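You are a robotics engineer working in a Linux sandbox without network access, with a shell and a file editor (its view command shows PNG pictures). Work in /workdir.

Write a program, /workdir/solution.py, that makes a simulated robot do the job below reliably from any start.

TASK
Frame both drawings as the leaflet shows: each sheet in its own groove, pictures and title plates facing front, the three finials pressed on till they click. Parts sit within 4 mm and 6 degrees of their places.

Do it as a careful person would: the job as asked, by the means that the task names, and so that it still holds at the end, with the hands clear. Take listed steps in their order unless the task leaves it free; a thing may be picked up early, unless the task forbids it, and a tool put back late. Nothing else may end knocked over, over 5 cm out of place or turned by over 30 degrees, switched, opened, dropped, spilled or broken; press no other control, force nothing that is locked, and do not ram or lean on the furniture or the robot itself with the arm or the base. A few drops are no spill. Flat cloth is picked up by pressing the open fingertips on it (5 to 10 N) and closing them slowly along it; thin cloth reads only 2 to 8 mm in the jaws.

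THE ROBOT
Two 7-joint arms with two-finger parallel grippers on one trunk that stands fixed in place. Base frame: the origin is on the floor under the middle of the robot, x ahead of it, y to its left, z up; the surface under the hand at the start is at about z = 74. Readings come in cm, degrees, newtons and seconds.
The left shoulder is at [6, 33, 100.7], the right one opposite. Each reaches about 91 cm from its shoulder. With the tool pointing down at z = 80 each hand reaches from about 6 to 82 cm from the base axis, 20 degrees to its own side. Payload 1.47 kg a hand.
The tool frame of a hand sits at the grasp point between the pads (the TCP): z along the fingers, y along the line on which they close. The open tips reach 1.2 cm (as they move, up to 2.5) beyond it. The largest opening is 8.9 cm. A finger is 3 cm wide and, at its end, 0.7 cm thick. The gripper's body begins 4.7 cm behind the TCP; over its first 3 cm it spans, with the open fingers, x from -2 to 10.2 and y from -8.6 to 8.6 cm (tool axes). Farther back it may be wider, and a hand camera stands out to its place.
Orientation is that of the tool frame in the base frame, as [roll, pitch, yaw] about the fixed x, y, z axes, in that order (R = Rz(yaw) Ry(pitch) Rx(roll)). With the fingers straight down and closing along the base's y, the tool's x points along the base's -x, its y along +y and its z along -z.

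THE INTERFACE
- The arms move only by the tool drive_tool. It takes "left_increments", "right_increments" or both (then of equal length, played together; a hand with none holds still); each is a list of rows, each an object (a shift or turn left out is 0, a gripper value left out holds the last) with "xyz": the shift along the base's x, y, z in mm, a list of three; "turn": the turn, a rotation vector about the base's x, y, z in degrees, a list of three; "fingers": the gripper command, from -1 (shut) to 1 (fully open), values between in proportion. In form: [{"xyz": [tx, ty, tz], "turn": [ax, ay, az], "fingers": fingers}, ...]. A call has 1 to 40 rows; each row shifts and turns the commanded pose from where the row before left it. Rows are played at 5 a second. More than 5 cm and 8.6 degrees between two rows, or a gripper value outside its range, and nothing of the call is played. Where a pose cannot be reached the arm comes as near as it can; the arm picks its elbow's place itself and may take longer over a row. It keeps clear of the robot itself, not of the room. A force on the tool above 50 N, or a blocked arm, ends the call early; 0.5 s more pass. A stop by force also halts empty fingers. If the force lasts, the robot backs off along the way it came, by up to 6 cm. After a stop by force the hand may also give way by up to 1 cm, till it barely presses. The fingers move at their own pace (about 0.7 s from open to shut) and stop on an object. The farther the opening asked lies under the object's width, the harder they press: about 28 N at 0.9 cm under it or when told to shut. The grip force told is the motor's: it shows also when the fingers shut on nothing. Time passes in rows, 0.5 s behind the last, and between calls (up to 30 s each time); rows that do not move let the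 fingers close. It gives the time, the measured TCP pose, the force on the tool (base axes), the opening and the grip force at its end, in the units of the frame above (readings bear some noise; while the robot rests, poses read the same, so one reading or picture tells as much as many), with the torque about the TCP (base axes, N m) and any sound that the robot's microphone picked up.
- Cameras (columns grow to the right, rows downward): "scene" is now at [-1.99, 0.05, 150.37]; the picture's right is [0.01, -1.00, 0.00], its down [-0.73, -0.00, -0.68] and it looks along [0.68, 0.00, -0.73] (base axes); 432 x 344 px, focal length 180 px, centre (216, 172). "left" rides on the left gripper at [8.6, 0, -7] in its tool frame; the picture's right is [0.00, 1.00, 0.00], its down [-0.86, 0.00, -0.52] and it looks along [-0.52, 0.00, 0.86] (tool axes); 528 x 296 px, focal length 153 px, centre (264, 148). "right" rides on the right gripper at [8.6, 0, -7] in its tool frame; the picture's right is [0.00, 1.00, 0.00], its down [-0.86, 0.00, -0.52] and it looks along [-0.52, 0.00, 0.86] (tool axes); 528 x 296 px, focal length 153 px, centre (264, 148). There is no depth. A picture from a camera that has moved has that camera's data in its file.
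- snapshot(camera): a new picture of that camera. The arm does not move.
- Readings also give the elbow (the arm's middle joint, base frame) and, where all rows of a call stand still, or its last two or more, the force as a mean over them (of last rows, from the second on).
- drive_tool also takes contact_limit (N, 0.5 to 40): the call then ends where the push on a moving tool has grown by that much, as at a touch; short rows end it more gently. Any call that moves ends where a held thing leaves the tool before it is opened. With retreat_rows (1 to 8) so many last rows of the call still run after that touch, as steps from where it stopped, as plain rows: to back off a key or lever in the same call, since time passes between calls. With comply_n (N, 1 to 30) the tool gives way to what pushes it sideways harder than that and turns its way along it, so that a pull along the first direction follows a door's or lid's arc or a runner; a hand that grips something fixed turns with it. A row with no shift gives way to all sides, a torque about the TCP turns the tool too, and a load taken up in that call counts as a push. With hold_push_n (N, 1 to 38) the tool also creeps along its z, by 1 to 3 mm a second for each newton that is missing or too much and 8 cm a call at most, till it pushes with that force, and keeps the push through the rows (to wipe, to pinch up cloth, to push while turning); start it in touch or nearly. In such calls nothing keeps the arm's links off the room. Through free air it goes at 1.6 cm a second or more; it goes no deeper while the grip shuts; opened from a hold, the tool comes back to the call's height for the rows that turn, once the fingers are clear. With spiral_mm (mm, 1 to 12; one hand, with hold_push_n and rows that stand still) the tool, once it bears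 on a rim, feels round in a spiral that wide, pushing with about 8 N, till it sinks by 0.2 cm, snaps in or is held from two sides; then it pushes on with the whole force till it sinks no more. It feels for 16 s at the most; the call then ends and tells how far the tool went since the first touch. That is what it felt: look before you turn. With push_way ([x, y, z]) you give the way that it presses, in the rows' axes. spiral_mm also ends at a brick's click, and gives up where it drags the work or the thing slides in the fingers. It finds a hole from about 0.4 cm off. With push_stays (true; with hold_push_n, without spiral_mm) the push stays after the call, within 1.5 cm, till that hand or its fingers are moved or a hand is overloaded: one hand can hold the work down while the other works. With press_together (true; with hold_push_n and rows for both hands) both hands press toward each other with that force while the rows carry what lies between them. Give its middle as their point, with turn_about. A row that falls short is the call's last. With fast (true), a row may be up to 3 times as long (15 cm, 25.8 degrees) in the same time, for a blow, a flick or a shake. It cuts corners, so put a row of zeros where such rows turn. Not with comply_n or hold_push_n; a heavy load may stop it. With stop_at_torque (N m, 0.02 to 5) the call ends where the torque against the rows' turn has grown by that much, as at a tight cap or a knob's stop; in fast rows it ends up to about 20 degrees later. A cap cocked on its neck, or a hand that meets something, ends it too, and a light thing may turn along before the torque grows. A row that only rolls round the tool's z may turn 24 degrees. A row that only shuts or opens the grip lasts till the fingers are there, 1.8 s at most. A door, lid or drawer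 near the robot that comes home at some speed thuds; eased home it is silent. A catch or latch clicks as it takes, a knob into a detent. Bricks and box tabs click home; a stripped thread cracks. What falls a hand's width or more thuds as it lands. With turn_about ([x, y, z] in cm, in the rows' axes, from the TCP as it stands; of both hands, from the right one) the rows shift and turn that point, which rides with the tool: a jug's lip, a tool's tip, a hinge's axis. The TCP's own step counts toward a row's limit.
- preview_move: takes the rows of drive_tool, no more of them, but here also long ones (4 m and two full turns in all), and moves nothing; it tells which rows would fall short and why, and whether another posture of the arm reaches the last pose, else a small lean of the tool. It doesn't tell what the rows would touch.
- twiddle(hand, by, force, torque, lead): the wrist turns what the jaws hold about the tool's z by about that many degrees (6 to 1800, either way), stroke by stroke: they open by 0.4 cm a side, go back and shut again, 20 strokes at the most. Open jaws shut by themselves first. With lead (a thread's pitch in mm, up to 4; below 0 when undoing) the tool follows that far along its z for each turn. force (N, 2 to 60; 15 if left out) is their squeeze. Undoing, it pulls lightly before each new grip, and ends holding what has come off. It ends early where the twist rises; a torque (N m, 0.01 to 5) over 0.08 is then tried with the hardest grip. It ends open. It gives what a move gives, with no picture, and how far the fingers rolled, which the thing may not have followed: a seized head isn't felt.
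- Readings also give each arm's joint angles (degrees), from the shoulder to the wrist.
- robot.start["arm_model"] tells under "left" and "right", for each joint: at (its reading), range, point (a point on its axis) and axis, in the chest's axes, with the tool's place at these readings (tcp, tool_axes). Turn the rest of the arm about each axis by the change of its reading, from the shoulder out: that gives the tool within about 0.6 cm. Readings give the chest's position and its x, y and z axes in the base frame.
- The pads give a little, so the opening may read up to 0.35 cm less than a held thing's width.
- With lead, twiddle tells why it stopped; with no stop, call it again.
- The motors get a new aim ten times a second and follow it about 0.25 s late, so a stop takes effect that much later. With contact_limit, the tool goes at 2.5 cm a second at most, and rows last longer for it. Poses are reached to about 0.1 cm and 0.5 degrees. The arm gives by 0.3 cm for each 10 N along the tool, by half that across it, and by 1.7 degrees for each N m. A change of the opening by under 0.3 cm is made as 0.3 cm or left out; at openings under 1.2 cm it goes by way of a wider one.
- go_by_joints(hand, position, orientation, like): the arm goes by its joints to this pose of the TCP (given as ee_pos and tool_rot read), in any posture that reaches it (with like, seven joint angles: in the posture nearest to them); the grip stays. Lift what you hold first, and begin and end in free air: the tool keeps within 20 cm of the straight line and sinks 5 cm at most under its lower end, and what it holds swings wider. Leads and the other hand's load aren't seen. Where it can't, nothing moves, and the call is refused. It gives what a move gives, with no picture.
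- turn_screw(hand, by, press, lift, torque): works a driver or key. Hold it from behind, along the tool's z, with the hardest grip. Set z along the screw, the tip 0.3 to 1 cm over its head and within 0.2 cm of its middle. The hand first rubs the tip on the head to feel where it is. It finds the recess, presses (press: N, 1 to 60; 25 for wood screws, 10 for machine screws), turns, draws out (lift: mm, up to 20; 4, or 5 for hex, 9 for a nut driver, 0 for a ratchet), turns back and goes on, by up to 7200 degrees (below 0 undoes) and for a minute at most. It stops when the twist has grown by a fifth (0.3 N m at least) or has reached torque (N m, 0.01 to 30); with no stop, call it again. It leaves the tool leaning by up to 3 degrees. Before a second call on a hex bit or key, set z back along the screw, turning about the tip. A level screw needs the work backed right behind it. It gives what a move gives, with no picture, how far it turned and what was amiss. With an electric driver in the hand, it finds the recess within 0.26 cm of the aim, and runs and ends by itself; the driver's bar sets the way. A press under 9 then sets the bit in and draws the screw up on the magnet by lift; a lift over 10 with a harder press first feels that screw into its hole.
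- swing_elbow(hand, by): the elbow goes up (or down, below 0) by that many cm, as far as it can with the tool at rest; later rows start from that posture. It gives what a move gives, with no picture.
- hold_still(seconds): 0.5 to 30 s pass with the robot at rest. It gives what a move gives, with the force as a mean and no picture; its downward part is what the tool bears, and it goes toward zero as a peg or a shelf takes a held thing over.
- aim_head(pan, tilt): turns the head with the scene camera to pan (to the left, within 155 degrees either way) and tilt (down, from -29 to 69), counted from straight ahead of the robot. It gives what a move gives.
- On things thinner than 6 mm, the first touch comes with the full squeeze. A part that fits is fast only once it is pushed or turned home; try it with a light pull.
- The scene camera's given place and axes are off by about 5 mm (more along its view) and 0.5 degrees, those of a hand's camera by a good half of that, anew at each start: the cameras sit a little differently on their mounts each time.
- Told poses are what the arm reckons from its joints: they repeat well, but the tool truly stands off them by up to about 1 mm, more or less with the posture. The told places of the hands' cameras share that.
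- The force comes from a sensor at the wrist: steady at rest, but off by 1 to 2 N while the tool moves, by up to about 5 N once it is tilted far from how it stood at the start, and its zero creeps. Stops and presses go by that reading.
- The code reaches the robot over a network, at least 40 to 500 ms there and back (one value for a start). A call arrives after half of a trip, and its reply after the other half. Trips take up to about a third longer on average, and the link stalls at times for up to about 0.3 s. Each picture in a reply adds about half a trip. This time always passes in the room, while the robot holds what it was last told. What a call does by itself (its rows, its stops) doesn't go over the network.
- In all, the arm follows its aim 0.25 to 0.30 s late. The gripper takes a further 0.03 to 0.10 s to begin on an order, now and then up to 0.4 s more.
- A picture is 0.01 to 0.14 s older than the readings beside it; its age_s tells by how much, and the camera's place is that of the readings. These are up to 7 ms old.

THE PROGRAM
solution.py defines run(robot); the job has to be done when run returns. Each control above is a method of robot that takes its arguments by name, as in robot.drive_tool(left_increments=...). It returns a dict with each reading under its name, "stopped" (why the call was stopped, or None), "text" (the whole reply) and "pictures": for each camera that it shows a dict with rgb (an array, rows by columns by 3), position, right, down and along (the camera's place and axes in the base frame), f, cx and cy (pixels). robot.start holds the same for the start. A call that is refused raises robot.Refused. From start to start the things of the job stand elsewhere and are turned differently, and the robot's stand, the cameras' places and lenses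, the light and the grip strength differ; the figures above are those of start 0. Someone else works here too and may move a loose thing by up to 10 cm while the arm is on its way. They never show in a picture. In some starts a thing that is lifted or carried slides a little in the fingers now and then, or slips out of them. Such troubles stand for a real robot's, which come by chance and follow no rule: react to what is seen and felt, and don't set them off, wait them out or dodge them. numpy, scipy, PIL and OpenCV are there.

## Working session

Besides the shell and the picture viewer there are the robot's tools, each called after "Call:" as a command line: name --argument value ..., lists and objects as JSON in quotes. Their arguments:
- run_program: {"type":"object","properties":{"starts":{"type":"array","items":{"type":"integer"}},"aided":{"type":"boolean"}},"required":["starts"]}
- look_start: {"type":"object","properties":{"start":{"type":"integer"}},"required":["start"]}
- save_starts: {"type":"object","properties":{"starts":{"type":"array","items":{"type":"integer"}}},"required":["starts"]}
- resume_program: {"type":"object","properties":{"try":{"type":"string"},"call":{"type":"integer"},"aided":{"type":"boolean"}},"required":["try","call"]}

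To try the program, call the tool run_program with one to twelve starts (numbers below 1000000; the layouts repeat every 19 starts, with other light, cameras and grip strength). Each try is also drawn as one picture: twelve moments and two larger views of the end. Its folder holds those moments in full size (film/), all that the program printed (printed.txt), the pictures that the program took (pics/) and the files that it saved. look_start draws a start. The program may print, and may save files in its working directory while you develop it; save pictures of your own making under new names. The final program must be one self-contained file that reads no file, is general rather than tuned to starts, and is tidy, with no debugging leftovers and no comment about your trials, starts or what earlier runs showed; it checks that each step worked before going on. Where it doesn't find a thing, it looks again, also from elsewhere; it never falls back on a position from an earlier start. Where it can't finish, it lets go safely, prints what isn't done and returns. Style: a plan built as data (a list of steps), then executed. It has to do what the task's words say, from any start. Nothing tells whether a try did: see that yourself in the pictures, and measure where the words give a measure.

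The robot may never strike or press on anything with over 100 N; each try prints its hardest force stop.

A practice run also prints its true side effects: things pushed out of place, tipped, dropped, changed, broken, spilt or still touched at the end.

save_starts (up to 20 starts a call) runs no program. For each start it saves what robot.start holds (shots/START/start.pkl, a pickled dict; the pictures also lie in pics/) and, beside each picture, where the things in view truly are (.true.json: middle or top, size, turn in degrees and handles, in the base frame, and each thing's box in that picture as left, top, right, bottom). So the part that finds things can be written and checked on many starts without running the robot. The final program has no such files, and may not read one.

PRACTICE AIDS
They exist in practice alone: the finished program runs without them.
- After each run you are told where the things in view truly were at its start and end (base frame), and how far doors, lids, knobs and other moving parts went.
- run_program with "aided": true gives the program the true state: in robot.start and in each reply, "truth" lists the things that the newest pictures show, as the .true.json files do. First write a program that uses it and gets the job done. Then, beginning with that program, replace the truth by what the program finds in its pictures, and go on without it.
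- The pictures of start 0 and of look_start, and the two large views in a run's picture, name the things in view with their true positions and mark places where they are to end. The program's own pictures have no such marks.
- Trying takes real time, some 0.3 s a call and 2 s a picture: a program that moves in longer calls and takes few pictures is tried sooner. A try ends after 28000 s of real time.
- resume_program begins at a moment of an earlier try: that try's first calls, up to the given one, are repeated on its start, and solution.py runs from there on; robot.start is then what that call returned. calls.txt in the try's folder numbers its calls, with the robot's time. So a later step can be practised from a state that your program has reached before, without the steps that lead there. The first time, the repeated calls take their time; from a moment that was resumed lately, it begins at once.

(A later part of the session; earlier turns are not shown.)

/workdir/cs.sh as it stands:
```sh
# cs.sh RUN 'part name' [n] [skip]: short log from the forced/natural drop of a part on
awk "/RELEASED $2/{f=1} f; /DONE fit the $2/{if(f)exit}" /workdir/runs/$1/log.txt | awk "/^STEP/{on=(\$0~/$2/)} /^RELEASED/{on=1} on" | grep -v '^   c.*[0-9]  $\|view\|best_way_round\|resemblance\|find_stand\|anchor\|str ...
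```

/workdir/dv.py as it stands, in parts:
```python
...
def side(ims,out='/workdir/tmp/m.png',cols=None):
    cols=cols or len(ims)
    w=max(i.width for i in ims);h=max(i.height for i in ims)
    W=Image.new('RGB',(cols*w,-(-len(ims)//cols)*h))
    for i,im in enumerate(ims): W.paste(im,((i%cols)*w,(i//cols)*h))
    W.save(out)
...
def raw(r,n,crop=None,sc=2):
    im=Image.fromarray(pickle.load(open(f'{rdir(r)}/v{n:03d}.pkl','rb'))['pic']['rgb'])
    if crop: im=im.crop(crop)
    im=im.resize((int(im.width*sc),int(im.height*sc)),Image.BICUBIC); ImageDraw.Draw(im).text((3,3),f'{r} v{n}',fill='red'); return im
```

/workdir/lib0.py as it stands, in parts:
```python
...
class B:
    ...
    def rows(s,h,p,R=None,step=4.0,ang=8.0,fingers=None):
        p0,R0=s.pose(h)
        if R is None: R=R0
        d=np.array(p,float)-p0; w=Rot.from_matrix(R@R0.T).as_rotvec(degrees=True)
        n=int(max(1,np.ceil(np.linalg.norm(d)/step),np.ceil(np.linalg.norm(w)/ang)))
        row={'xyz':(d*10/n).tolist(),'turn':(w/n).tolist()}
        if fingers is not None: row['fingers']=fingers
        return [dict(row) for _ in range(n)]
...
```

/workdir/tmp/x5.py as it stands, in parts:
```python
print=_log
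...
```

```bash
cd /workdir && cat src/l_sheets.py; cat src/j_plinth.py | head -5
```

```text
# ---------------------------------------------------------------------------- parts that cannot be gripped as they lie

FINGERTIP, FINGER_GIVE, BITE, RAISED, STAND_OFF, JUT, FAR = 0.7, 0.35, 1.5, 70.0, 2.5, 3.0, 68.0

# path: tool poses from free air to the grip
Lift = namedtuple("Lift", "path opening hold pried")


class Edge:
    """The top edge of a lying sheet. It is raised about the hinge: a frame on the lower face at the
    sheet's foot, with z toward the top and y out of the upper face. The tool may be skewed in the plane of its pads."""

    def __init__(self, at, aside, camera, skew=0):
        self.at, self.camera, self.skew = at, camera, skew
        self.hinge = at @ (SAME if at[2, 1] > 0 else HALF_TURN) @ shift(aside, -SHEET_THICKNESS / 2)
        self.slope = np.degrees(np.arctan2(self.hinge[2, 2], self.hinge[2, 1]))

    def tool(self, slope, pitch, depth, gap, opening, above=0.0):
        """The tool at a pitch, with the edge at a slope, `depth` inside the fingertips and `gap` over the lower pad."""
        corner = self.hinge @ spin(X, self.slope - slope) @ shift(0, above, SHEET_HEIGHT)
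        lead = 1.5 * abs(np.sin(np.radians(self.skew)))
        tips = corner @ spin(X, slope - pitch) @ spin(Y, 180) @ shift(0, opening / 2 - gap, depth - lead)
        return tips @ spin(Y, self.skew) @ shift(z=-tip_reach(opening)) @ self.camera

    def pinching(self, slope, pitch, depth, opening):
        return self.tool(slope, pitch, depth, (opening - SHEET_THICKNESS) / 2, opening)

    def ending(self, path, slope, depth, opening, pried=False):
        grip = self.pinching(slope, slope, depth, opening)
        raised = self.hinge @ spin(X, self.slope - slope) @ inverse(self.hinge) @ self.at
        return Lift(path + [grip], opening, Hold(inverse(raised) @ grip, SHEET_THICKNESS, 2.2, 0), pried)

    def scoop(self, pitch, depth, opening=3.0):
        """An edge that is off the ground is pinched askew, and comes in line with the pads as it is raised."""
        hook = [self.tool(self.slope, pitch, inside, 0.3, opening) for inside in (depth - 3.5, depth)]
        arc = [self.pinching(slope, pitch, depth, opening) for slope in np.linspace(self.slope, pitch, 8)[1:-1]]
        return self.ending(hook + arc, pitch, depth, opening)

    def pry(self, away, opening=4.0):
        """A flat sheet is pushed against a rack and up with the back of one finger, and sinks onto the other."""
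        def pushing(slope, depth=0.0, beyond=0.0):
            pitch = np.interp(slope, (10, 80), (90, 55))
            return self.tool(slope, pitch, depth, opening + FINGERTIP + beyond, opening, SHEET_THICKNESS / 2)

        path = [pushing(0, depth, away + 1.5) for depth in (-2.5, 0)] + [pushing(slope) for slope in np.linspace(0, 80, 33)]
        return self.ending(path + [moved(path[-1], 0.6 * Z)], RAISED, BITE, opening, True)


def rack_sides(shop):
    """The poses of a sheet that lies on the table with its foot against the middle of a side of a rack."""
    return [levelled(rack.pose, TABLE + SHEET_THICKNESS / 2) @ spin(Z, 90 * quarter) @ frame(rack.shape.high[quarter % 2] * X, X, Y)
            for rack in shop.racks.values() for quarter in range(4)]


def facing_like(at, other):
    return at if at[2, 1] * other[2, 1] > 0 else at @ HALF_TURN


def lies_flat(part, at):
    return part.kind.holds is SHEET_HOLDS and apply(at, part.shape.corners)[:, 2].max() < TABLE + 0.9


def lifts(shop, part, lying):
    """The ways to raise a sheet that lies at a pose, each with what speaks against it."""
    for at, camera in itertools.product(ways_up(part, lying), (SAME, HALF_TURN)):
        if lies_flat(part, at):
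            for side in rack_sides(shop):
                along, _, away = apply(inverse(side) @ at, SHEET_HEIGHT * Z) - SHEET_HEIGHT * Z
                if abs(along) < 9.5 and -0.5 < away < 2 * STAND_OFF and at[:3, 2] @ side[:3, 2] > 0.98:
                    yield 0, Edge(facing_like(side @ shift(along), at), 0, camera).pry(away)
        elif -0.05 < at[2, 2] < 0.8 and abs(at[2, 0]) < 0.2:
            for aside, skew, pitch, depth in itertools.product(both_ways(0, 2.5), both_ways(0, 18, 35), (55, 45, 35), (1.2, 0.8)):
                edge = Edge(at, aside, camera, skew)
                if pitch > edge.slope:
                    yield 3 * abs(aside) + 0.3 * abs(skew) + 0.3 * abs(42 - pitch) + 15 * (1.2 - depth), edge.scoop(pitch, depth)


def effort_along(hand, lift, obstacles):
    """What speaks against the path of a lift; infinite where the gripper has no room or the arm fails."""
    marks = lift.path[:2] + lift.path[2:-1:len(lift.path) // 8] + lift.path[-1:]
    if any(lean(tool) > MOST_LEAN or not hand.chain.reaches(tool, 3.0) for tool in marks):
        return np.inf
    gaps = []
    for tool in marks + [moved(marks[0], z * Z) for z in RISES[1:]]:
        gaps.append(obstacles.gap(gripper(lift.opening), tool))
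        if gaps[-1] < 0.1:
            return np.inf
    ends = [(joints, hand.chain.follow(marks, joints)) for joints in postures(hand, marks[0], obstacles)]
    return min((max(strain(first), strain(last)) for first, last in ends if last is not None), default=np.inf) + 3 / np.mean(gaps)


def best_lift(shop, part, lying):
    """The best way to raise a sheet that lies at a pose and to carry it to its seat."""
    best = Carry(np.inf)
    for hand in shop.hands.values():
        seat = seat_stance(shop, hand, part)
        for cost, lift in sorted(lifts(shop, part, lying), key=lambda pair: pair[0]):
            if cost < best.cost:
                cost += part.failures(hand, lift.path[-1]) + effort_along(hand, lift, seat.obstacles)
            if cost < best.cost and cost + seat.grasp(lift.hold).cost < best.cost:
                grasp = seat.grasp(lift.hold)
                best = Carry(cost + grasp.cost, hand, lift.hold, lift.path[-1], grasp.tool, lift=lift)
    return best


def pry_up(hand, path):
    """Sets the fingertip on the table, pushes the sheet against the rack, lifts its edge and grips that. Begins anew
    where the finger rides up onto the sheet."""
    for give in (0.3, 0.2, 0.35, 0.1):
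        hand.move(path[0], rest=1)
        if not hand.move(hand.corrected(moved(path[1], -0.6 * Z)), pace=0.2, contact_limit=1.5):
            hand.nudge(0.7 * Z, rest=1)
        error = between(path[1], hand.pose)[0] * Z + give * unit(between(path[1], path[2])[0])
        told, borne = [hand.corrected(moved(tool, error)) for tool in path], hand.force[2]
        blocked = hand.move(*[moved(tool, -0.1 * Z) for tool in told[1:3]], told[2], pace=0.4, contact_limit=8)
        if not blocked and hand.force[2] < borne + 1.0:
            if not hand.move(*told[3:-1], pace=1.0, rest=3, contact_limit=12):
                hand.move(told[-1], pace=0.8, contact_limit=6)
                hand.fingers(0)
            return
        hand.nudge(1.0 * Z)


def hook_up(hand, path):
    """Slips a finger under the sheet's edge, pinches that and raises it."""
    hand.move(path[0], rest=1)
    if not hand.move(hand.corrected(path[1]), pace=0.4, rest=1, contact_limit=5):
        told = [*map(hand.corrected, path)]
        hand.fingers(0)
        hand.move(*told[2:], moved(told[-1], 0.4 * Z), pace=1.0, rest=2, contact_limit=8)


def raise_sheet(shop, part, carry):
    """Raises the top edge of a lying sheet and grips it."""
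    hand, lift, path = carry.hand, carry.lift, carry.lift.path
    part.shunned.append((hand, path[-1]))
    travel(shop, hand, above(shop, hand, moved(path[0], -3 * Z), lift.opening), lift.opening, path[1::8] + path[-1:])
    (pry_up if lift.pried else hook_up)(hand, path)
    if abs(hand.opening - SHEET_THICKNESS) > 0.18:
        hand.move(above(shop, hand, hand.aim, lift.opening), opening=lift.opening, pace=0.7)
        raise Trouble(f"the {part.name} could not be raised")
    part.take_up(carry, inverse(carry.hold.tool), 0.3, 2.5)
    part.gripped = shift(z=-0.4) @ part.place
    hand.nudge(2.0 * Z, pace=0.7)


def rack_under(shop, part):
    """The rack on which a sheet lies, wholly or in part; or None."""
    if part.kind.holds is SHEET_HOLDS and abs(part.pose[2, 1]) > 0.9 and TABLE + 0.8 < part.middle[2] < RACK_TOP + 0.7:
        return next((rack for rack in shop.racks.values() if Obstacles([rack.placed]).gap(part.shape, part.pose) < 0.4), None)
    return None


def courses_to_edge(shop, part, rack=None):
    """The best ways to where a flat sheet can be raised, each with what speaks against it: on a rack, till its top
    juts out; on the table, till its foot is near a rack."""
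    floor, away = Floor(shop, part, rack, 0.1), JUT - SHEET_HEIGHT if rack else STAND_OFF
    goals = [floor.state(facing_like(side @ shift(along, 0, away), at) @ inverse(at) @ part.pose)
             for side in rack_sides(shop) for along in both_ways(0, 4, 7) for at in ways_up(part, part.pose)]
    best = np.inf
    for length, course in floor.courses([goal for goal in goals if floor.room(goal) > 1.0]):
        if 0.3 * length > best + 12:
            break
        cost = 0.3 * length + best_lift(shop, part, course[-1]).cost
        best = min(best, cost)
        yield cost, course


def straight_courses(shop, part, rack=None):
    """The straight ways on which a part comes to have more room, on a rack or else on the table, each with what
    speaks against it."""
    floor, others = Floor(shop, part, rack, 1.0), Obstacles(shop.things(part, rack))
    least = min(others.gap(part.shape, part.pose), 0) - 0.2
    wanted = np.clip(floor.room(floor.state(part.pose)) + 0.5, *((0.3, None) if rack else (None, 3)))
    for way in map(heading, bearing(max(part.pose[:3, :3].T, key=lambda axis: np.hypot(*axis[:2]))) + np.arange(0, 360, 15)):
        course = [moved(part.pose, step * way) for step in range(32)]
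        course = list(itertools.takewhile(lambda at: others.gap(part.shape, at) > least, course))
        rooms = [floor.room(floor.state(at)) for at in course]
        ends = [(steps + 10 * max(3 - room, 0) + max(part.middle[0] + steps * way[0] - FAR, 0), steps)
                for steps, room in enumerate(rooms) if steps >= 4 and room >= wanted]
        if ends:
            yield min(ends)[0], course[:min(ends)[1] + 1]


def courses_onto(shop, part, rack):
    """The straight ways for a sheet further onto a rack, if it can be brought to be raised from there."""
    courses, lying = sorted(straight_courses(shop, part, rack), key=lambda pair: pair[0]), part.pose
    if courses:
        middle = np.r_[apply(courses[0][1][-1], part.shape.middle)[:2], RACK_TOP + SHEET_THICKNESS / 2]
        part.put(frame(middle, unit(lying[:3, 2] * (1, 1, 0)), lying[:3, 0] * (1, 1, 0)) @ pose(-part.shape.middle))
        courses *= any(cost < np.inf for cost, _ in courses_to_edge(shop, part, rack))
        part.put(lying)
    return courses


def edges_of(part):
    """For each edge of a flat part, the step from its middle to the edge and the edge's direction."""
    (across, up), (width, height) = part.pose[:3, ::2][:, :2].T, (part.shape.high - part.shape.low)[::2]
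    return [(end * size / 2 * axis, other) for axis, other, size in ((across, up, width), (up, across, height)) for end in (-1, 1)]


def fingertips_at(spot, side, tilt, opening, way=None):
    """The tool pose with the lowest corners of the fingertips on a spot or, given a way, a little short of it."""
    tool = pointing_down((0, 0, 0), side, tilt)
    tips = apply(tool, corners((-1.5, 1.5), both_ways(opening / 2 + FINGERTIP), [tip_reach(opening)]))
    low = tips[tips[:, 2] < tips[:, 2].min() + 0.1].mean(axis=0)
    return moved(tool, spot - low - (0 if way is None else (((tips - low) @ way).max() + 0.8) * way))


def pushing_holds(shop, part, way):
    """Ways to set the fingertips behind the edge of a flat part that trails as it moves along a way."""
    out, along = min(edges_of(part), key=lambda edge: edge[0] @ way / np.linalg.norm(edge[0]))
    ahead, spot, itself = unit(-out * (1, 1, 0)), part.middle + out, Obstacles([part.placed])
    ground = shop.ground(circle(*spot - 1.5 * ahead, 1.0))[:, 2].max() + 0.1
    styles = [(0.0, (90, -90), 6), (0.0, (0, 180), 10)]
    if abs(along[2]) < 0.3 and part.shape.radius > 8:
        styles.append((6.0, (0, 180), 0))
    for (opening, sides, cost), z, tilt in itertools.product(styles, {ground, max(ground, spot[2] - 1)}, both_ways(0, 15, 30)):
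        for side in sides:
            tool = fingertips_at(np.r_[spot[:2], z], bearing(ahead) + side, tilt, opening, ahead)
            if ahead @ way > 0.9 and z < spot[2] + 0.05 and min(itself.gap(gripper(opening), moved(tool, rise * Z)) for rise in RISES) > 0.2:
                yield Hold(inverse(part.pose) @ tool, 0.0, opening, cost + 0.2 * abs(tilt) + 2 * (z - ground) + 150 * (1 - ahead @ way))


def pressing_holds(part, course):
    """Ways to press on a part. A sheet is pressed with the corners of the open fingertips, best at its high end and
    where they stay on it as they creep; anything else with the shut fingertips."""
    size, back = part.shape.high - part.shape.low, inverse(part.pose)
    if part.kind.holds is not SHEET_HOLDS:
        for share, side, tilt in itertools.product(both_ways(0.05, 0.22), range(0, 360, 30), both_ways(8, 30, 45)):
            spot = part.middle + share * size.max() * part.pose[:3, size.argmax()] + size.min() / 2 * Z
            spot -= part.shape.flat * tilt / 60 * heading(side)
            yield Hold(back @ fingertips_at(spot, side, tilt, 0.0), size.min(), 0.0, 20 + 20 * abs(share) + 0.1 * abs(tilt))
        return
    for (out, along), share, opening in itertools.product(edges_of(part), (0.2, 0.55, 0.87), (FULL_OPENING, 5.0)):
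        spots = apply(back, part.middle + share * out + np.outer((-1, 1), along) * (opening + FINGERTIP) / 2)
        if abs(part.pose[2, 1]) > 0.8 and abs(along[2]) < 0.1 and part.shape.distance(spots).max() < 0:
            steps = np.array([apply(inverse(a) @ b, spots) - spots for a, b in zip(course, course[1:])])
            crept = spots + 1.5 * steps / np.linalg.norm(steps + 1e-6, axis=2, keepdims=True) * (1, 0, 1)
            cost = 25 + 30 * (part.shape.distance(crept) > 0).mean() + 2 * (FULL_OPENING - opening)
            cost += 6 * (part.middle[2] - TABLE) - 8 * share * out[2]
            for side, tilt in itertools.product((0, 180), both_ways(8, 25)):
                tool = fingertips_at(part.middle + share * out + size.min() / 2 * Z, bearing(out) + side, tilt, opening)
                yield Hold(back @ tool, size.min(), opening, cost + 0.3 * abs(tilt))


def backed(rack, hold, course):
    """Whether the fingertips stay over the rack as they press."""
    spots = apply(inverse(rack.pose), [apply(at @ hold.tool, tip_reach(hold.opening) * Z) for at in course])
    return rack.shape.distance(spots * (1, 1, 0) - 0.8 * Z).max() < -0.5


def tipping(shop, part):
    """The shove that draws the top edge of a leaning sheet over its foot, as one tips a book."""
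    up = max((out for out, _ in edges_of(part)), key=lambda out: out[2])
    course = [moved(part.pose, step) for step in np.linspace(0, -2 * up * (1, 1, 0), 12)]
    tools = [pointing_down(part.middle + up + tip_reach(0) * Z, bearing(up) + side) for side in range(0, 360, 45)]
    return best_shove(shop, part, course, [Hold(inverse(part.pose) @ moved(tool, 0.3 * Z), SHEET_THICKNESS, 0.0, 0) for tool in tools])


def slides(shop, part):
    """The kinds of courses for a part, best first, each with the rack that they lead over."""
    rack, tries = rack_under(shop, part), len(part.shunned)
    if lies_flat(part, part.pose):
        floor = Floor(shop, part)
        if floor.room(floor.state(part.pose)) < (0.7 if tries % 3 == 2 else -1.2):
            yield straight_courses, None
        yield courses_to_edge, None
    if rack and abs(part.pose[2, 1]) > 0.995 and tries < 10:
        yield courses_to_edge, rack
    if rack and tries < 8:
        yield courses_onto, rack
    yield straight_courses, None


def best_slide(shop, part):
    """How best to shift a part: a lying sheet to where it can be raised, a leaning one upright, or else into the open."""
    best = Shove(np.inf)
    if part.kind.holds is SHEET_HOLDS and 0.15 < abs(part.pose[2, 1]) < 0.45 and len(part.shunned) < 4:
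        best = tipping(shop, part)
    for courses, rack in slides(shop, part):
        if best.hand is not None:
            break
        for cost, course in sorted(courses(shop, part, rack), key=lambda pair: pair[0]):
            if cost < best.cost:
                touches = [hold for hold in pressing_holds(part, course) if not rack or backed(rack, hold, course)]
                if part.shape.flat and courses is not courses_to_edge:
                    touches += pushing_holds(shop, part, unit(between(course[0], course[-1])[0]))
                shove = best_shove(shop, part, course, touches, best.cost - cost)
                best = best if shove.hand is None else shove._replace(cost=shove.cost + cost)
    return best


def drag(shop, part):
    """Slides a part under the fingertips or before them."""
    _, hand, hold, course = best_slide(shop, part)
    if hand is None:
        raise Blocked(f"the {part.name} cannot be moved as it lies")
    tools, pressed = [at @ hold.tool for at in (*course, blend(*course[-2:], 1 + FINGER_GIVE))], hold.width > 0
    part.shunned.append((hand, tools[0]))
    travel(shop, hand, above(shop, hand, tools[0], hold.opening), hold.opening, tools[::4])
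    touched = hand.move(hand.corrected(moved(tools[0], -(2.0 if pressed else 0.5) * Z)), pace=0.3, contact_limit=1.5)
    with contextlib.suppress(Slipped):
        if pressed:
            hand.move(*[at_height(tool, hand.aim[2, 3]) for tool in tools[:1] * 3 + tools], pace=0.8, hold_push_n=5, push_way=[0, 0, -1])
            hand.aim = hand.pose
        else:
            hand.nudge((0.1 if touched else 0.5) * Z, rest=1)
            hand.nudge(between(tools[0], tools[-1])[0], pace=0.5, contact_limit=3.5)
        hand.nudge(1.5 * Z)
    part.put(course[-1])
    hand.move(above(shop, hand, hand.aim, hold.opening))


# ---------------------------------------------------------------------------- sliding things over the table

class Floor:
```

```bash
cd /workdir && ./cs.sh 079_start12 "left pane" 45
```

```text
RELEASED 8 15 0.0
left pane: forced
 hunt 0.76 [42.82 23.78 75. ] up [-0.03 0.99 0.14]
c442 inspect True err [ 0.01 -0.06 -0.08] yaw -0.9 tilt 98
 cc False
 best_slide right cost 37 push op 0.0 lean 0 by [-5.09 11.96 0. ]
 drag [37.72 35.7 75.12] 8
 hunt 0.83 [40.22 34.74 74.14] up [-0. 1. 0.]
c467 inspect True err [ 0.02 -0.06 0.04] yaw 0.4 tilt 90
 cc False
 best_slide left cost 60 press op 5.0 lean 8 by [ -0.94 -14.28 0. ]
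 drag [39.28 20.76 74.14] 1
c482 inspect True err [ 0.05 -0.06 0.03] yaw -0.1 tilt 90
 cc right cost 13.7 hold 0 w 0.3 cam 91 lean 20 -> -89 0 False LIFT op 4.0
left pane: the could not be raised
 hunt 0.85 [41.52 20.63 74.14] up [0. 1. 0.]
c517 inspect True err [0.02 0.03 0.04] yaw 0.0 tilt 90
 cc right cost 26.0 hold 0 w 0.3 cam -89 lean 20 -> 91 0 False LIFT op 4.0
 !measure: the plinth is not where it was
left pane: the plinth is not where it was
FAILED left pane
 hunt 0.67 [ 39.41 -33.24 74.18] up [-0. 1. -0.]
c575 inspect True err [-0.09 0.06 0.08] yaw 179.8 tilt 90
 cc False
 best_slide left cost 63 press op 8.9 lean 8 by [-2.3 -2.06 0. ]
 drag [ 39.03 -30.52 74.18] 1
 hunt 0.65 [ 38.49 -31.11 74.21] up [ 0. 1. -0.]
c597 inspect True err [-0.11 -0.01 0.11] yaw -179.8 tilt 90
 cc left cost 15.7 hold 0 w 0.3 cam -89 lean 20 -> 91 0 False LIFT op 4.0
left pane: the could not be raised
 hunt 0.65 [ 41.68 -30.46 74.21] up [ 0. -1. 0.]
c640 inspect True err [-0.1 0.09 0.1 ] yaw 178.2 tilt 90
 cc left cost 23.3 hold 0 w 0.3 cam 90 lean 20 -> -89 0 False LIFT op 4.0
left pane: the could not be raised
 hunt 0.65 [ 41.59 -30.35 74.26] up [-0. 1. -0.]
c667 inspect True err [-0.01 0.05 0.16] yaw 179.4 tilt 90
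 cc left cost 29.8 hold 0 w 0.3 cam -90 lean 20 -> 91 0 False LIFT op 4.0
left pane: the could not be raised
FAILED left pane
RELEASED top rail 10 18 0.0
top rail: forced
RELEASED left title plate 13 15 0.0
left title plate: forced
```

```bash
cd /workdir && ./cs.sh 079_start13 "right mount" 40; echo ------; ./cs.sh 079_start14 "top rail" 30
```

```text
RELEASED 12 14 0.0
right mount: forced
 hunt 0.73 [ 56.07 -37.59 80.86] up [-0. -0.71 0.71]
c270 inspect True err [0.17 0.11 0.26] yaw -179.8 tilt 135
 cc False
 best_slide None
 !drag: the cannot be moved as it lies
right mount: the cannot be moved as it lies
FAILED right mount
c288 inspect True err [0.16 0.13 0.19] yaw -179.8 tilt 135
 cc False
 best_slide None
 !drag: the cannot be moved as it lies
right mount: the cannot be moved as it lies
FAILED right mount
RELEASED top rail 15 17 0.0
top rail: forced
RELEASED left finial 6 13 0.0
left finial: forced
RELEASED left title plate 5 12 0.0
left title plate: forced
RELEASED right title plate 10 12 0.0
right title plate: forced
------
RELEASED 10 18 0.0
top rail: forced
 hunt 0.83 [ 62.05 -14.34 83.78] up [-0.68 0.01 -0.73]
c329 inspect True err [-0.05 0.17 0.03] yaw -0.2 tilt 43
 cc False
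top rail: the cannot be taken as it lies
FAILED top rail
c359 inspect True err [-0.06 0.16 0.06] yaw -0.2 tilt 43
 cc False
 best_slide right cost 62 press op 0.0 lean 8 by [4.41 6.68 0. ]
 drag [66.44 -7.67 83.76] 177
 hunt 0.78 [ 61.9 -14.37 83.77] up [ 0.68 0.01 -0.73]
c371 inspect True err [-0.1 0.13 0.07] yaw -180.0 tilt 43
 cc False
 best_slide right cost 64 press op 0.0 lean 8 by [ 4.72 -1.66 0. ]
 drag [ 66.61 -16.03 83.77] 175
 hunt 0.84 [ 61.76 -14.37 83.81] up [ 0.68 0.01 -0.73]
c390 inspect True err [-0.04 0.13 0.11] yaw 179.8 tilt 43
 cc False
 best_slide right cost 60 press op 0.0 lean 8 by [4.57 3.89 0. ]
 drag [ 66.33 -10.49 83.81] 175
 hunt 0.58 [ 62.17 -13.13 84.02] up [-0.68 0.44 0.59]
c402 inspect True err [-0.14 0.13 0.01] yaw 179.5 tilt 43
 cc False
 best_slide right cost 59 press op 0.0 lean 8 by [ 2.15 -4.51 0. ]
 drag [ 64.31 -17.59 83.71] 166
 hunt 0.82 [ 62.11 -13.1 83.78] up [-0.68 -0.01 -0.73]
c424 inspect True err [-0.09 0.1 0.08] yaw -0.4 tilt 43
 cc False
 best_slide right cost 57 press op 0.0 lean 8 by [ 2.71 -4.2 0. ]
```

```bash
cd /workdir && grep -n "view" runs/079_start12/log.txt | awk -F'c' '{print}' | sed -n 1,400p | grep -E "c(48[0-9]|49[0-9]|5[0-9][0-9]) view" | head -40; awk '/^c482 inspect/,/FAILED fit the left pane/' runs/079_start12/log.txt | grep -v "view\|best_way\|resembl" | cut -c1-170 | head -70
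```

```text
730:   c485 view 110 left
732:   c488 view 111 left
764:   c517 view 112 scene
770:   c520 view 113 left
772:   c523 view 114 left
793:   c541 view 115 right
800:   c545 view 116 scene
814:   c556 view 117 right
822:   c563 view 118 right
824:   c564 view 119 scene
828:   c567 view 120 right
830:   c568 view 121 scene
838:   c574 view 122 right
847:   c578 view 123 right
849:   c581 view 124 right
854:   c584 view 125 right
859:   c587 view 126 right
```

```bash
cd /workdir && sed -n 700,880p runs/079_start12/log.txt | cut -c1-170 | grep -v "best_way\|resembl\|find_stand" | head -120
```

```text
 best_lift [39.09 27.9  74.14] 15.6 right pry True lean 0 [0.2s]
 best_lift [39.09 27.9  74.14] 15.6 right pry True lean 0 [0.2s]
 best_lift [39.15 23.9  74.14] 14.7 right pry True lean 0 [0.2s]
 best_lift [39.15 23.9  74.14] 14.7 right pry True lean 0 [0.2s]
 best_lift [39.2  20.9  74.14] 13.9 right pry True lean 0 [0.2s]
 best_lift [39.2  20.9  74.14] 13.9 right pry True lean 0 [0.2s]
 best_lift [ 38.91 -27.63  74.14] 19.7 left pry True lean 0 [0.2s]
 best_lift [ 38.96 -30.63  74.14] 20.4 left pry True lean 0 [0.2s]
 best_lift [ 39.04 -34.63  74.14] inf  [0.1s]
 best_lift [ 39.11 -38.63  74.14] inf  [0.1s]
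 best_lift [ 38.83 -27.49  74.14] 19.7 left pry True lean 0 [0.2s]
 best_lift [ 38.83 -27.49  74.14] 19.7 left pry True lean 0 [0.2s]
 best_lift [ 39.17 -41.63  74.14] inf  [0.1s]
 best_lift [ 38.88 -30.49  74.14] 20.3 left pry True lean 0 [0.2s]
 best_lift [ 38.88 -30.49  74.14] 20.3 left pry True lean 0 [0.2s]
 best_lift [ 38.96 -34.48  74.14] inf  [0.1s]
 best_lift [ 38.96 -34.48  74.14] inf  [0.1s]
 best_lift [ 39.03 -38.48  74.14] inf  [0.1s]
 best_lift [ 39.03 -38.48  74.14] inf  [0.1s]
 best_lift [ 39.09 -41.48  74.14] inf  [0.1s]
 best_lift [ 39.09 -41.48  74.14] inf  [0.1s]
 best_slide left cost 60 press op 5.0 lean 8 by [ -0.94 -14.28   0.  ] [25.7s]
   c478 t931.4 drive l n11 [44.8, 34.88, 79.82] F [-0.9, 0.5, 0.2] op 5.02  
   c479 t934.5 drive l n17 [44.96, 34.64, 76.79] F [-1.1, 0.7, 1.0] op 5.02 stopped in row 12 (left hand): the force on t 
   c480 t942.3 drive l n35 [44.09, 20.79, 76.77] F [-0.7, 2.2, 4.6] op 5.05  
   c481 t943.2 drive l n1 [43.88, 20.7, 77.98] F [-0.8, 0.6, 0.1] op 5.02  
   c482 t944.1 drive l n1 [43.92, 20.72, 80.99] F [-0.8, 0.4, 0.4] op 5.02  
 drag [39.28 20.76 74.14] 1 [25.8s]
STEP fit the left pane c482
   c484 t946.3 drive l n4 [44.75, 20.7, 84.55] F [-1.0, 0.5, 0.3] op 8.88  
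   c485 view 110 left
   c487 t951.0 drive l n17 [39.12, 15.0, 84.51] F [-0.3, 1.3, 0.4] op 8.88  
   c488 view 111 left
 inspect left pane True err [ 0.05 -0.06  0.03] yaw -0.1 tilt 90 [0.8s]
 best_lift [39.35 20.64 74.13] 13.7 right pry True lean 0 [0.2s]
 choose_carry right cost 13.7 hold 0 w 0.3 cam 91 lean 20 -> -89 0 False LIFT op 4.0 [0.2s]
  PREVIEW c489 n25 left hand would fall short: row 23, 24 (row 23: the arm would meet the robot's body; short by 1.5 cm and 7.0 degrees; another posture of the arm reache
   c491 t958.2 drive l n26 [33.88, 41.95, 109.83] F [-0.8, 0.4, 0.3] op 8.88  
   c493 t965.5 drive r n27 [28.59, 20.45, 78.92] F [-0.1, -0.4, 0.6] op 3.99  
   c494 t966.6 drive r n2 [28.6, 20.43, 78.93] F [-0.1, -0.3, 0.6] op 3.99  
   c495 t970.2 drive r n15 [28.5, 20.43, 76.46] F [-0.2, -0.2, 1.0] op 3.99 stopped in row 14 (right hand): the force on  
   c496 t973.5 drive r n12 [32.38, 20.64, 76.46] F [-3.3, 0.3, 2.5] op 3.99  
   c497 t974.4 drive r n1 [32.52, 20.56, 77.43] F [-1.8, 0.4, 0.6] op 3.99  
   c498 t975.7 drive r n3 [28.71, 20.42, 79.08] F [0.1, -0.3, 0.7] op 3.99  
   c499 t979.5 drive r n16 [28.43, 20.49, 76.48] F [-0.2, -0.4, 1.3] op 3.99 stopped in row 15 (right hand): the force on  
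   c500 t982.6 drive r n12 [32.34, 20.57, 76.45] F [-3.1, -0.7, 2.5] op 3.99  
   c501 t983.5 drive r n1 [32.43, 20.48, 77.43] F [-1.6, -0.7, 0.6] op 3.96  
   c502 t984.9 drive r n3 [28.73, 20.44, 79.0] F [-0.1, -0.2, 0.5] op 3.99  
   c503 t988.6 drive r n16 [28.47, 20.5, 76.45] F [-0.2, -0.2, 1.0] op 3.99 stopped in row 15 (right hand): the force on  
   c504 t991.8 drive r n12 [32.45, 20.59, 76.45] F [-3.3, -0.7, 2.6] op 3.99  
   c505 t992.6 drive r n1 [32.65, 20.48, 77.42] F [-2.0, -0.5, 0.5] op 3.99  
   c506 t993.9 drive r n3 [28.71, 20.5, 79.04] F [0.0, -0.2, 0.7] op 3.99  
   c507 t997.8 drive r n16 [28.51, 20.52, 76.47] F [-0.2, -0.3, 1.2] op 3.99 stopped in row 16 (right hand): the force on  
   c508 t1001.0 drive r n12 [32.35, 20.6, 76.48] F [-1.5, 0.3, 1.7] op 3.96  
   c509 t1009.3 drive r n36 [42.87, 20.72, 88.0] F [-0.8, -0.2, 0.8] op 3.99  
   c510 t1010.7 drive r n4 [43.57, 20.66, 88.4] F [0.2, -0.5, 2.4] op 3.99 stopped in row 4 (right hand): the force on t 
   c511 t1012.0 drive r n1 [43.33, 20.83, 88.96] F [-2.9, -3.3, 9.3] op 0.0  
   c512 t1013.7 drive r n5 [43.35, 20.77, 91.24] F [-0.4, 0.0, 0.1] op 3.99  
fit the left pane: the left pane could not be raised
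 REGAIN
  PREVIEW c513 n25 right hand would fall short: row 23, 24 (row 23: the arm would meet the robot's body; short by 0.8 cm and 2.0 degrees; another posture of the arm reach
   c515 t1020.0 drive r n26 [33.98, -42.11, 110.06] F [-0.3, -0.3, 0.6] op 3.99  
   c516 t1021.5 go_by r n0 [34.07, -41.93, 109.96] F [-0.3, -0.3, 0.6] op 3.99  
   c517 view 112 scene
STEP fit the left pane c517
   c519 t1027.5 drive l n12 [44.25, 23.51, 84.75] F [-1.1, 0.3, 0.2] op 8.88  
   c520 view 113 left
   c522 t1032.2 drive l n17 [42.13, 15.78, 84.7] F [-0.8, 0.9, 0.4] op 8.88  
   c523 view 114 left
 hunt left pane 0.85 [41.52 20.63 74.14] up [0. 1. 0.] [4.8s]
 inspect left pane True err [0.02 0.03 0.04] yaw 0.0 tilt 90 [5.7s]
 best_lift [41.52 20.63 74.14] 26.0 right pry True lean 0 [0.3s]
 choose_carry right cost 26.0 hold 0 w 0.3 cam -89 lean 20 -> 91 0 False LIFT op 4.0 [0.3s]
   c525 t1043.2 drive l n21 [34.02, 42.06, 110.02] F [-0.7, 0.8, 0.3] op 8.88  
   c527 t1048.5 drive r n21 [30.61, 20.31, 78.98] F [-0.4, -0.6, 0.3] op 3.99  
   c528 t1049.6 drive r n2 [30.6, 20.31, 79.01] F [-0.3, -0.5, 0.5] op 3.99  
   c529 t1053.3 drive r n16 [30.65, 20.29, 76.48] F [-0.3, -0.2, 1.0] op 3.99 stopped in row 15 (right hand): the force on  
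   c530 t1055.4 drive r n7 [32.69, 20.43, 76.47] F [-3.3, -0.8, 2.2] op 3.99  
   c531 t1056.3 drive r n1 [32.81, 20.33, 77.47] F [-2.1, -0.7, 0.5] op 3.96  
   c532 t1057.5 drive r n2 [30.65, 20.34, 79.11] F [-0.4, -0.3, 0.6] op 3.99  
   c533 t1061.0 drive r n16 [30.58, 20.38, 76.5] F [-0.2, -0.4, 1.0] op 3.99 stopped in row 15 (right hand): the force on  
   c534 t1063.2 drive r n7 [32.73, 20.34, 76.45] F [-3.0, -0.1, 1.6] op 3.99  
   c535 t1071.6 drive r n36 [43.25, 20.54, 88.23] F [-0.7, -0.2, 0.0] op 3.99  
   c536 t1073.1 drive r n4 [44.23, 20.61, 87.49] F [-0.7, -0.1, -0.1] op 3.99  
   c537 t1074.4 drive r n1 [44.21, 20.59, 87.47] F [-1.9, -0.5, 0.2] op 0.33  
   c538 t1075.9 drive r n3 [44.31, 20.54, 89.5] F [-0.5, -0.1, -0.1] op 0.26  
   c540 t1083.2 drive r n31 [52.78, 2.79, 107.79] F [-0.4, -0.4, 0.0] op 0.26  
   c541 view 115 right
 !anchor: the plinth is not where it was
 !measure: the plinth is not where it was
fit the left pane: the plinth is not where it was
 REGAIN
  PREVIEW c542 n25 right hand would fall short: row 23, 24 (row 23: the arm would meet the robot's body; short by 1.6 cm and 6.0 degrees; another posture of the arm reach
   c544 t1090.0 drive r n26 [34.04, -42.05, 110.07] F [-0.4, -0.3, 0.1] op 0.26  
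   c545 view 116 scene
   c547 t1098.7 drive r n21 [42.54, -36.45, 86.96] F [-0.3, -0.6, 1.0] op 0.26  
   c548 t1103.8 drive r n21 [42.57, -36.43, 82.18] F [-0.3, -0.3, 1.7] op 0.26 stopped in row 21 (right hand): the force on  
   c549 t1105.0 drive r n1 [42.54, -36.46, 82.16] F [-0.3, -0.6, 1.0] op 2.21  
   c550 t1106.3 drive r n3 [43.37, -37.29, 82.99] F [-0.3, -0.7, 1.2] op 2.21  
   c551 t1107.6 drive r n3 [47.99, -41.99, 87.65] F [-0.3, -0.7, 1.5] op 2.21  
   c553 t1112.5 drive r n20 [34.11, -42.02, 109.99] F [-0.3, -0.4, 0.4] op 2.21  
FAILED fit the left pane
STEP fit the right pane c553
 choose_carry right cost 11.8 hold 0 w 0.3 cam -89 lean 0 -> -89 0 False [0.8s]
   c555 t1117.4 drive r n12 [60.83, -40.18, 92.29] F [-0.2, -0.2, 0.5] op 2.21  
   c556 view 117 right
 anchor right rack share 0.79 len 213 at [ 62.11 -34.11  75.86] 0.8  [0.1s]
 presence right pane 0.63 [0.0s]
   c557 t1119.1 drive r n3 [60.74, -40.28, 91.1] F [-0.3, -0.3, 0.7] op 2.21  
   c558 t1121.4 drive r n8 [60.68, -40.11, 87.49] F [-0.3, -0.5, 0.7] op 2.21  
   c559 t1122.5 drive r n1 [60.7, -40.11, 87.5] F [0.4, -0.5, 0.6] op 0.26  
   c560 t1123.8 drive r n3 [60.65, -40.07, 89.46] F [-0.5, -0.4, -0.2] op 0.26  
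   c562 t1127.7 drive r n15 [52.89, -9.44, 106.31] F [-0.6, -0.2, 0.0] op 0.26  
   c563 view 118 right
 anchor plinth share 0.57 len 187 at [51.98 -3.11 76.4 ] -89.3 err [-0.12  0.09  0.  ] yaw -0.3 tilt 0 [0.2s]
   c564 view 119 scene
 measure right pane moved in tool [-0.03  0.05  0.03 -0.02 -0.16  0.11] over seat [ 0.12  0.28 16.85 -0.12  0.5 ] err [-0.18  0.02 -0.  ] yaw 0.4 tilt 0 [0.6s]
   c565 t1130.4 drive r n3 [52.61, -9.19, 104.07] F [-0.3, -0.2, -0.1] op 0.26  
   c566 t1131.3 drive r n1 [52.61, -9.2, 104.08] F [-0.4, -0.4, 0.1] op 0.26  
   c567 view 120 right
```

```bash
cd /workdir && cat > t/pry.py <<'E'
import glob,re,sys
for d in sorted(glob.glob('runs/07[89]_*')+glob.glob('runs/066_*')+glob.glob('runs/07[0-7]_*')):
    try: L=open(d+'/log.txt').read().split('\n')
    except: continue
    i=0
    while i<len(L):
        if 'LIFT op 4.0' in L[i] and 'choose_carry' in L[i]:
            name=[l for l in L[:i] if l.startswith('STEP')][-1]
            j=i+1; rows=[]
            while j<len(L) and not L[j].startswith(('STEP','fit the',' REGAIN',' anchor',' !')) and 'view' not in L[j]:
                if ' drive ' in L[j]: rows.append(L[j])
                j+=1
            ok='could not be raised' not in L[j]
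            k=[n for n,r in enumerate(rows) if re.search(r' n3[5-7] ',r)]
            touches=sum('stopped' in r for r in rows[:k[-1]]) if k else -1
            f=lambda r: re.search(r'F (\[.*?\]) op (\S+)',r).expand(r'\1 \2').replace(' ','')+('S' if 'stopped' in r else '')
            print(d[5:],name[13:].replace(' ','_'),'OK ' if ok else 'BAD',L[i].split()[1][0],L[i].split('cam ')[1].split()[0],touches,*( [f(r) for r in rows[k[-1]-1:k[-1]+3]] if k else [f(r) for r in rows[-4:]]))
            i=j
        i+=1
E
python3 t/pry.py | cut -c1-170
```

```text
078_start113 left_mount_c216 OK  l 179 1 [1.7,3.3,1.4]3.96 [0.3,0.4,-0.3]3.96 [0.1,0.0,-0.6]3.96 [0.8,2.0,0.0]0.32
079_start11 right_drawing_c353 OK  l -90 2 [-1.5,0.2,0.6]3.99 [-0.1,0.1,-0.7]3.99 [-0.2,0.3,-0.7]3.99 [-0.6,0.3,-0.6]0.27
079_start11 right_drawing_c401 OK  r 86 2 [-3.2,0.0,1.6]3.99 [-1.1,-0.4,-1.2]3.99 [-0.8,0.0,-0.7]3.99 [-1.7,-0.1,-0.6]0.27
079_start12 left_drawing_c280 OK  r 90 3 [-2.2,0.8,0.7]3.99 [-0.1,0.1,-0.8]3.99 [-0.4,0.4,-0.4]3.99 [-1.3,-0.2,-0.4]0.33
079_start12 left_pane_c482 BAD r 91 4 [-1.5,0.3,1.7]3.96 [-0.8,-0.2,0.8]3.99 [0.2,-0.5,2.4]3.99S [-2.9,-3.3,9.3]0.0
079_start12 left_pane_c517 OK  r -89 2 [-3.0,-0.1,1.6]3.99 [-0.7,-0.2,0.0]3.99 [-0.7,-0.1,-0.1]3.99 [-1.9,-0.5,0.2]0.33
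079_start12 left_pane_c597 BAD l -89 4 [-0.8,0.0,0.9]4.03 [0.5,1.0,-0.2]4.03 [0.0,0.7,-0.2]4.03 [0.0,0.7,-0.3]0.0
079_start12 left_pane_c640 BAD l 90 1 [-3.2,0.0,1.2]3.99 [0.3,1.0,-0.1]3.99 [-0.1,0.8,0.0]3.99 [0.0,0.8,0.0]0.0
079_start12 left_pane_c667 BAD l -90 1 [-2.9,-0.2,0.7]3.99 [0.4,1.0,0.1]3.99 [-0.3,0.8,0.2]3.99 [0.1,0.9,-0.1]0.0
079_start15 right_mount_c483 BAD r 3 1 [-1.3,2.1,0.9]3.95 [0.1,-0.4,-0.3]3.95 [-0.1,0.3,-0.4]3.95 [0.3,0.1,-0.4]0.0
079_start15 right_mount_c501 OK  r 1 1 [-1.1,2.1,0.6]4.03 [0.2,0.0,-0.4]4.03 [0.3,0.1,-0.1]4.03 [0.4,1.4,-0.3]0.3
079_start17 left_backing_c158 OK  r 0 2 [0.4,-2.3,1.6]3.96 [-0.7,0.3,0.0]4.0 [-0.2,-0.1,0.4]4.0 [-0.2,-1.2,0.4]0.32
079_start8 left_drawing_c403 BAD r 90 4 [-1.1,1.0,0.4]3.96 [-0.5,0.0,-0.4]4.0 [-0.8,0.4,-0.1]4.0 [0.0,0.6,-0.2]0.0
079_start8 left_drawing_c436 BAD r -90 2 [-1.2,0.8,0.8]3.96 [0.2,0.2,-0.3]4.0 [0.2,0.3,0.3]4.0 [0.1,0.3,-0.1]0.0
079_start8 left_drawing_c483 OK  r 90 1 [-2.5,1.1,1.0]3.96 [-0.2,0.5,0.1]4.0 [-0.3,0.3,0.1]4.0 [-0.8,0.4,0.2]0.33
079_start8 left_mount_c594 OK  r 90 3 [-2.1,0.1,0.3]4.0 [0.1,0.1,-0.1]4.0 [-0.3,0.3,0.2]4.0 [-1.0,0.1,-0.3]0.29
079_start9 right_drawing_c412 BAD l -90 -1 [-0.6,0.1,0.1]4.0S [-4.2,0.7,2.3]4.03 [-0.6,-0.2,0.0]4.0 [-0.5,-0.6,-0.6]4.0
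079_start9 right_drawing_c447 BAD l -90 -1 [-0.3,-0.4,0.0]4.0S [-0.7,-0.2,1.0]4.0 [-0.3,-0.5,-0.3]4.0 [-0.3,0.2,0.0]4.0
079_start9 right_drawing_c478 OK  l 90 1 [-2.8,-0.8,0.8]4.0 [-0.2,0.0,0.2]4.0 [-0.6,-0.3,-0.2]4.0 [-1.4,-0.1,0.0]0.33
```

```bash
cd /workdir && for r in "079_start13 right mount" "079_start14 top rail" "079_start18 middle post"; do set -- $r; awk "/RELEASED $2 $3/{f=1} f" runs/$1/log.txt | grep -m6 " view " | tr '\n' ' '; echo; done; ./cs.sh 079_start18 "middle post" 30
```

```text
   c270 view 63 scene    c271 view 64 scene    c274 view 65 right    c277 view 66 right    c280 view 67 right    c283 view 68 right 
   c329 view 81 scene    c330 view 82 scene    c333 view 83 right    c336 view 84 right    c339 view 85 right    c342 view 86 right 
   c115 view 29 scene    c116 view 30 scene    c119 view 31 right    c122 view 32 right    c125 view 33 right    c130 view 34 left 
RELEASED 20 22 0.0
middle post: forced
 hunt 0.67 [53.91 7.53 82.43] up [ 0.41 -0.58 0.7 ]
c115 inspect True err [ 0.81 -0.07 0.23] yaw -117.1 tilt 46
 cc left cost 36.2 hold 11 w 3.0 cam 136 lean 35 -> -90 30 False
middle post: the is not where it was
 hunt 0.45 [69.08 1.71 97.93] up [ 0.45 -0.45 0.77]
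c146 inspect False err [ 24.92 -17.37 -1.91] yaw -165.4 tilt 46
 hunt 0.77 [ 79.94 -10. 75.43] up [0. 1. 0.]
 inspect True err [ 26.84 -17.6 -6.77] yaw -94.0 tilt 46
 cc False
middle post: the cannot be taken as it lies
FAILED middle post
 hunt 0.71 [ 80. -10. 75.17] up [0.02 1. 0. ]
c203 inspect True err [ 26.9 -17.6 -7.03] yaw -93.9 tilt 46
 cc False
 best_slide None
 !drag: the cannot be moved as it lies
middle post: the cannot be moved as it lies
FAILED middle post
Not done: middle post; fit the left backing; fit the right backing; fit the left drawing; fit the right drawing; fit the left mount; fi
```

```bash
cd /workdir && ./py - <<'E'
from dv import *
side([raw('079_start13',65,sc=1.4),raw('079_start13',67,sc=1.4),raw('079_start14',83,sc=1.4),raw('079_start14',85,sc=1.4),raw('079_start18',31,sc=1.4),raw('079_start18',33,sc=1.4)],cols=2)
E
```

```text
(no output)
```

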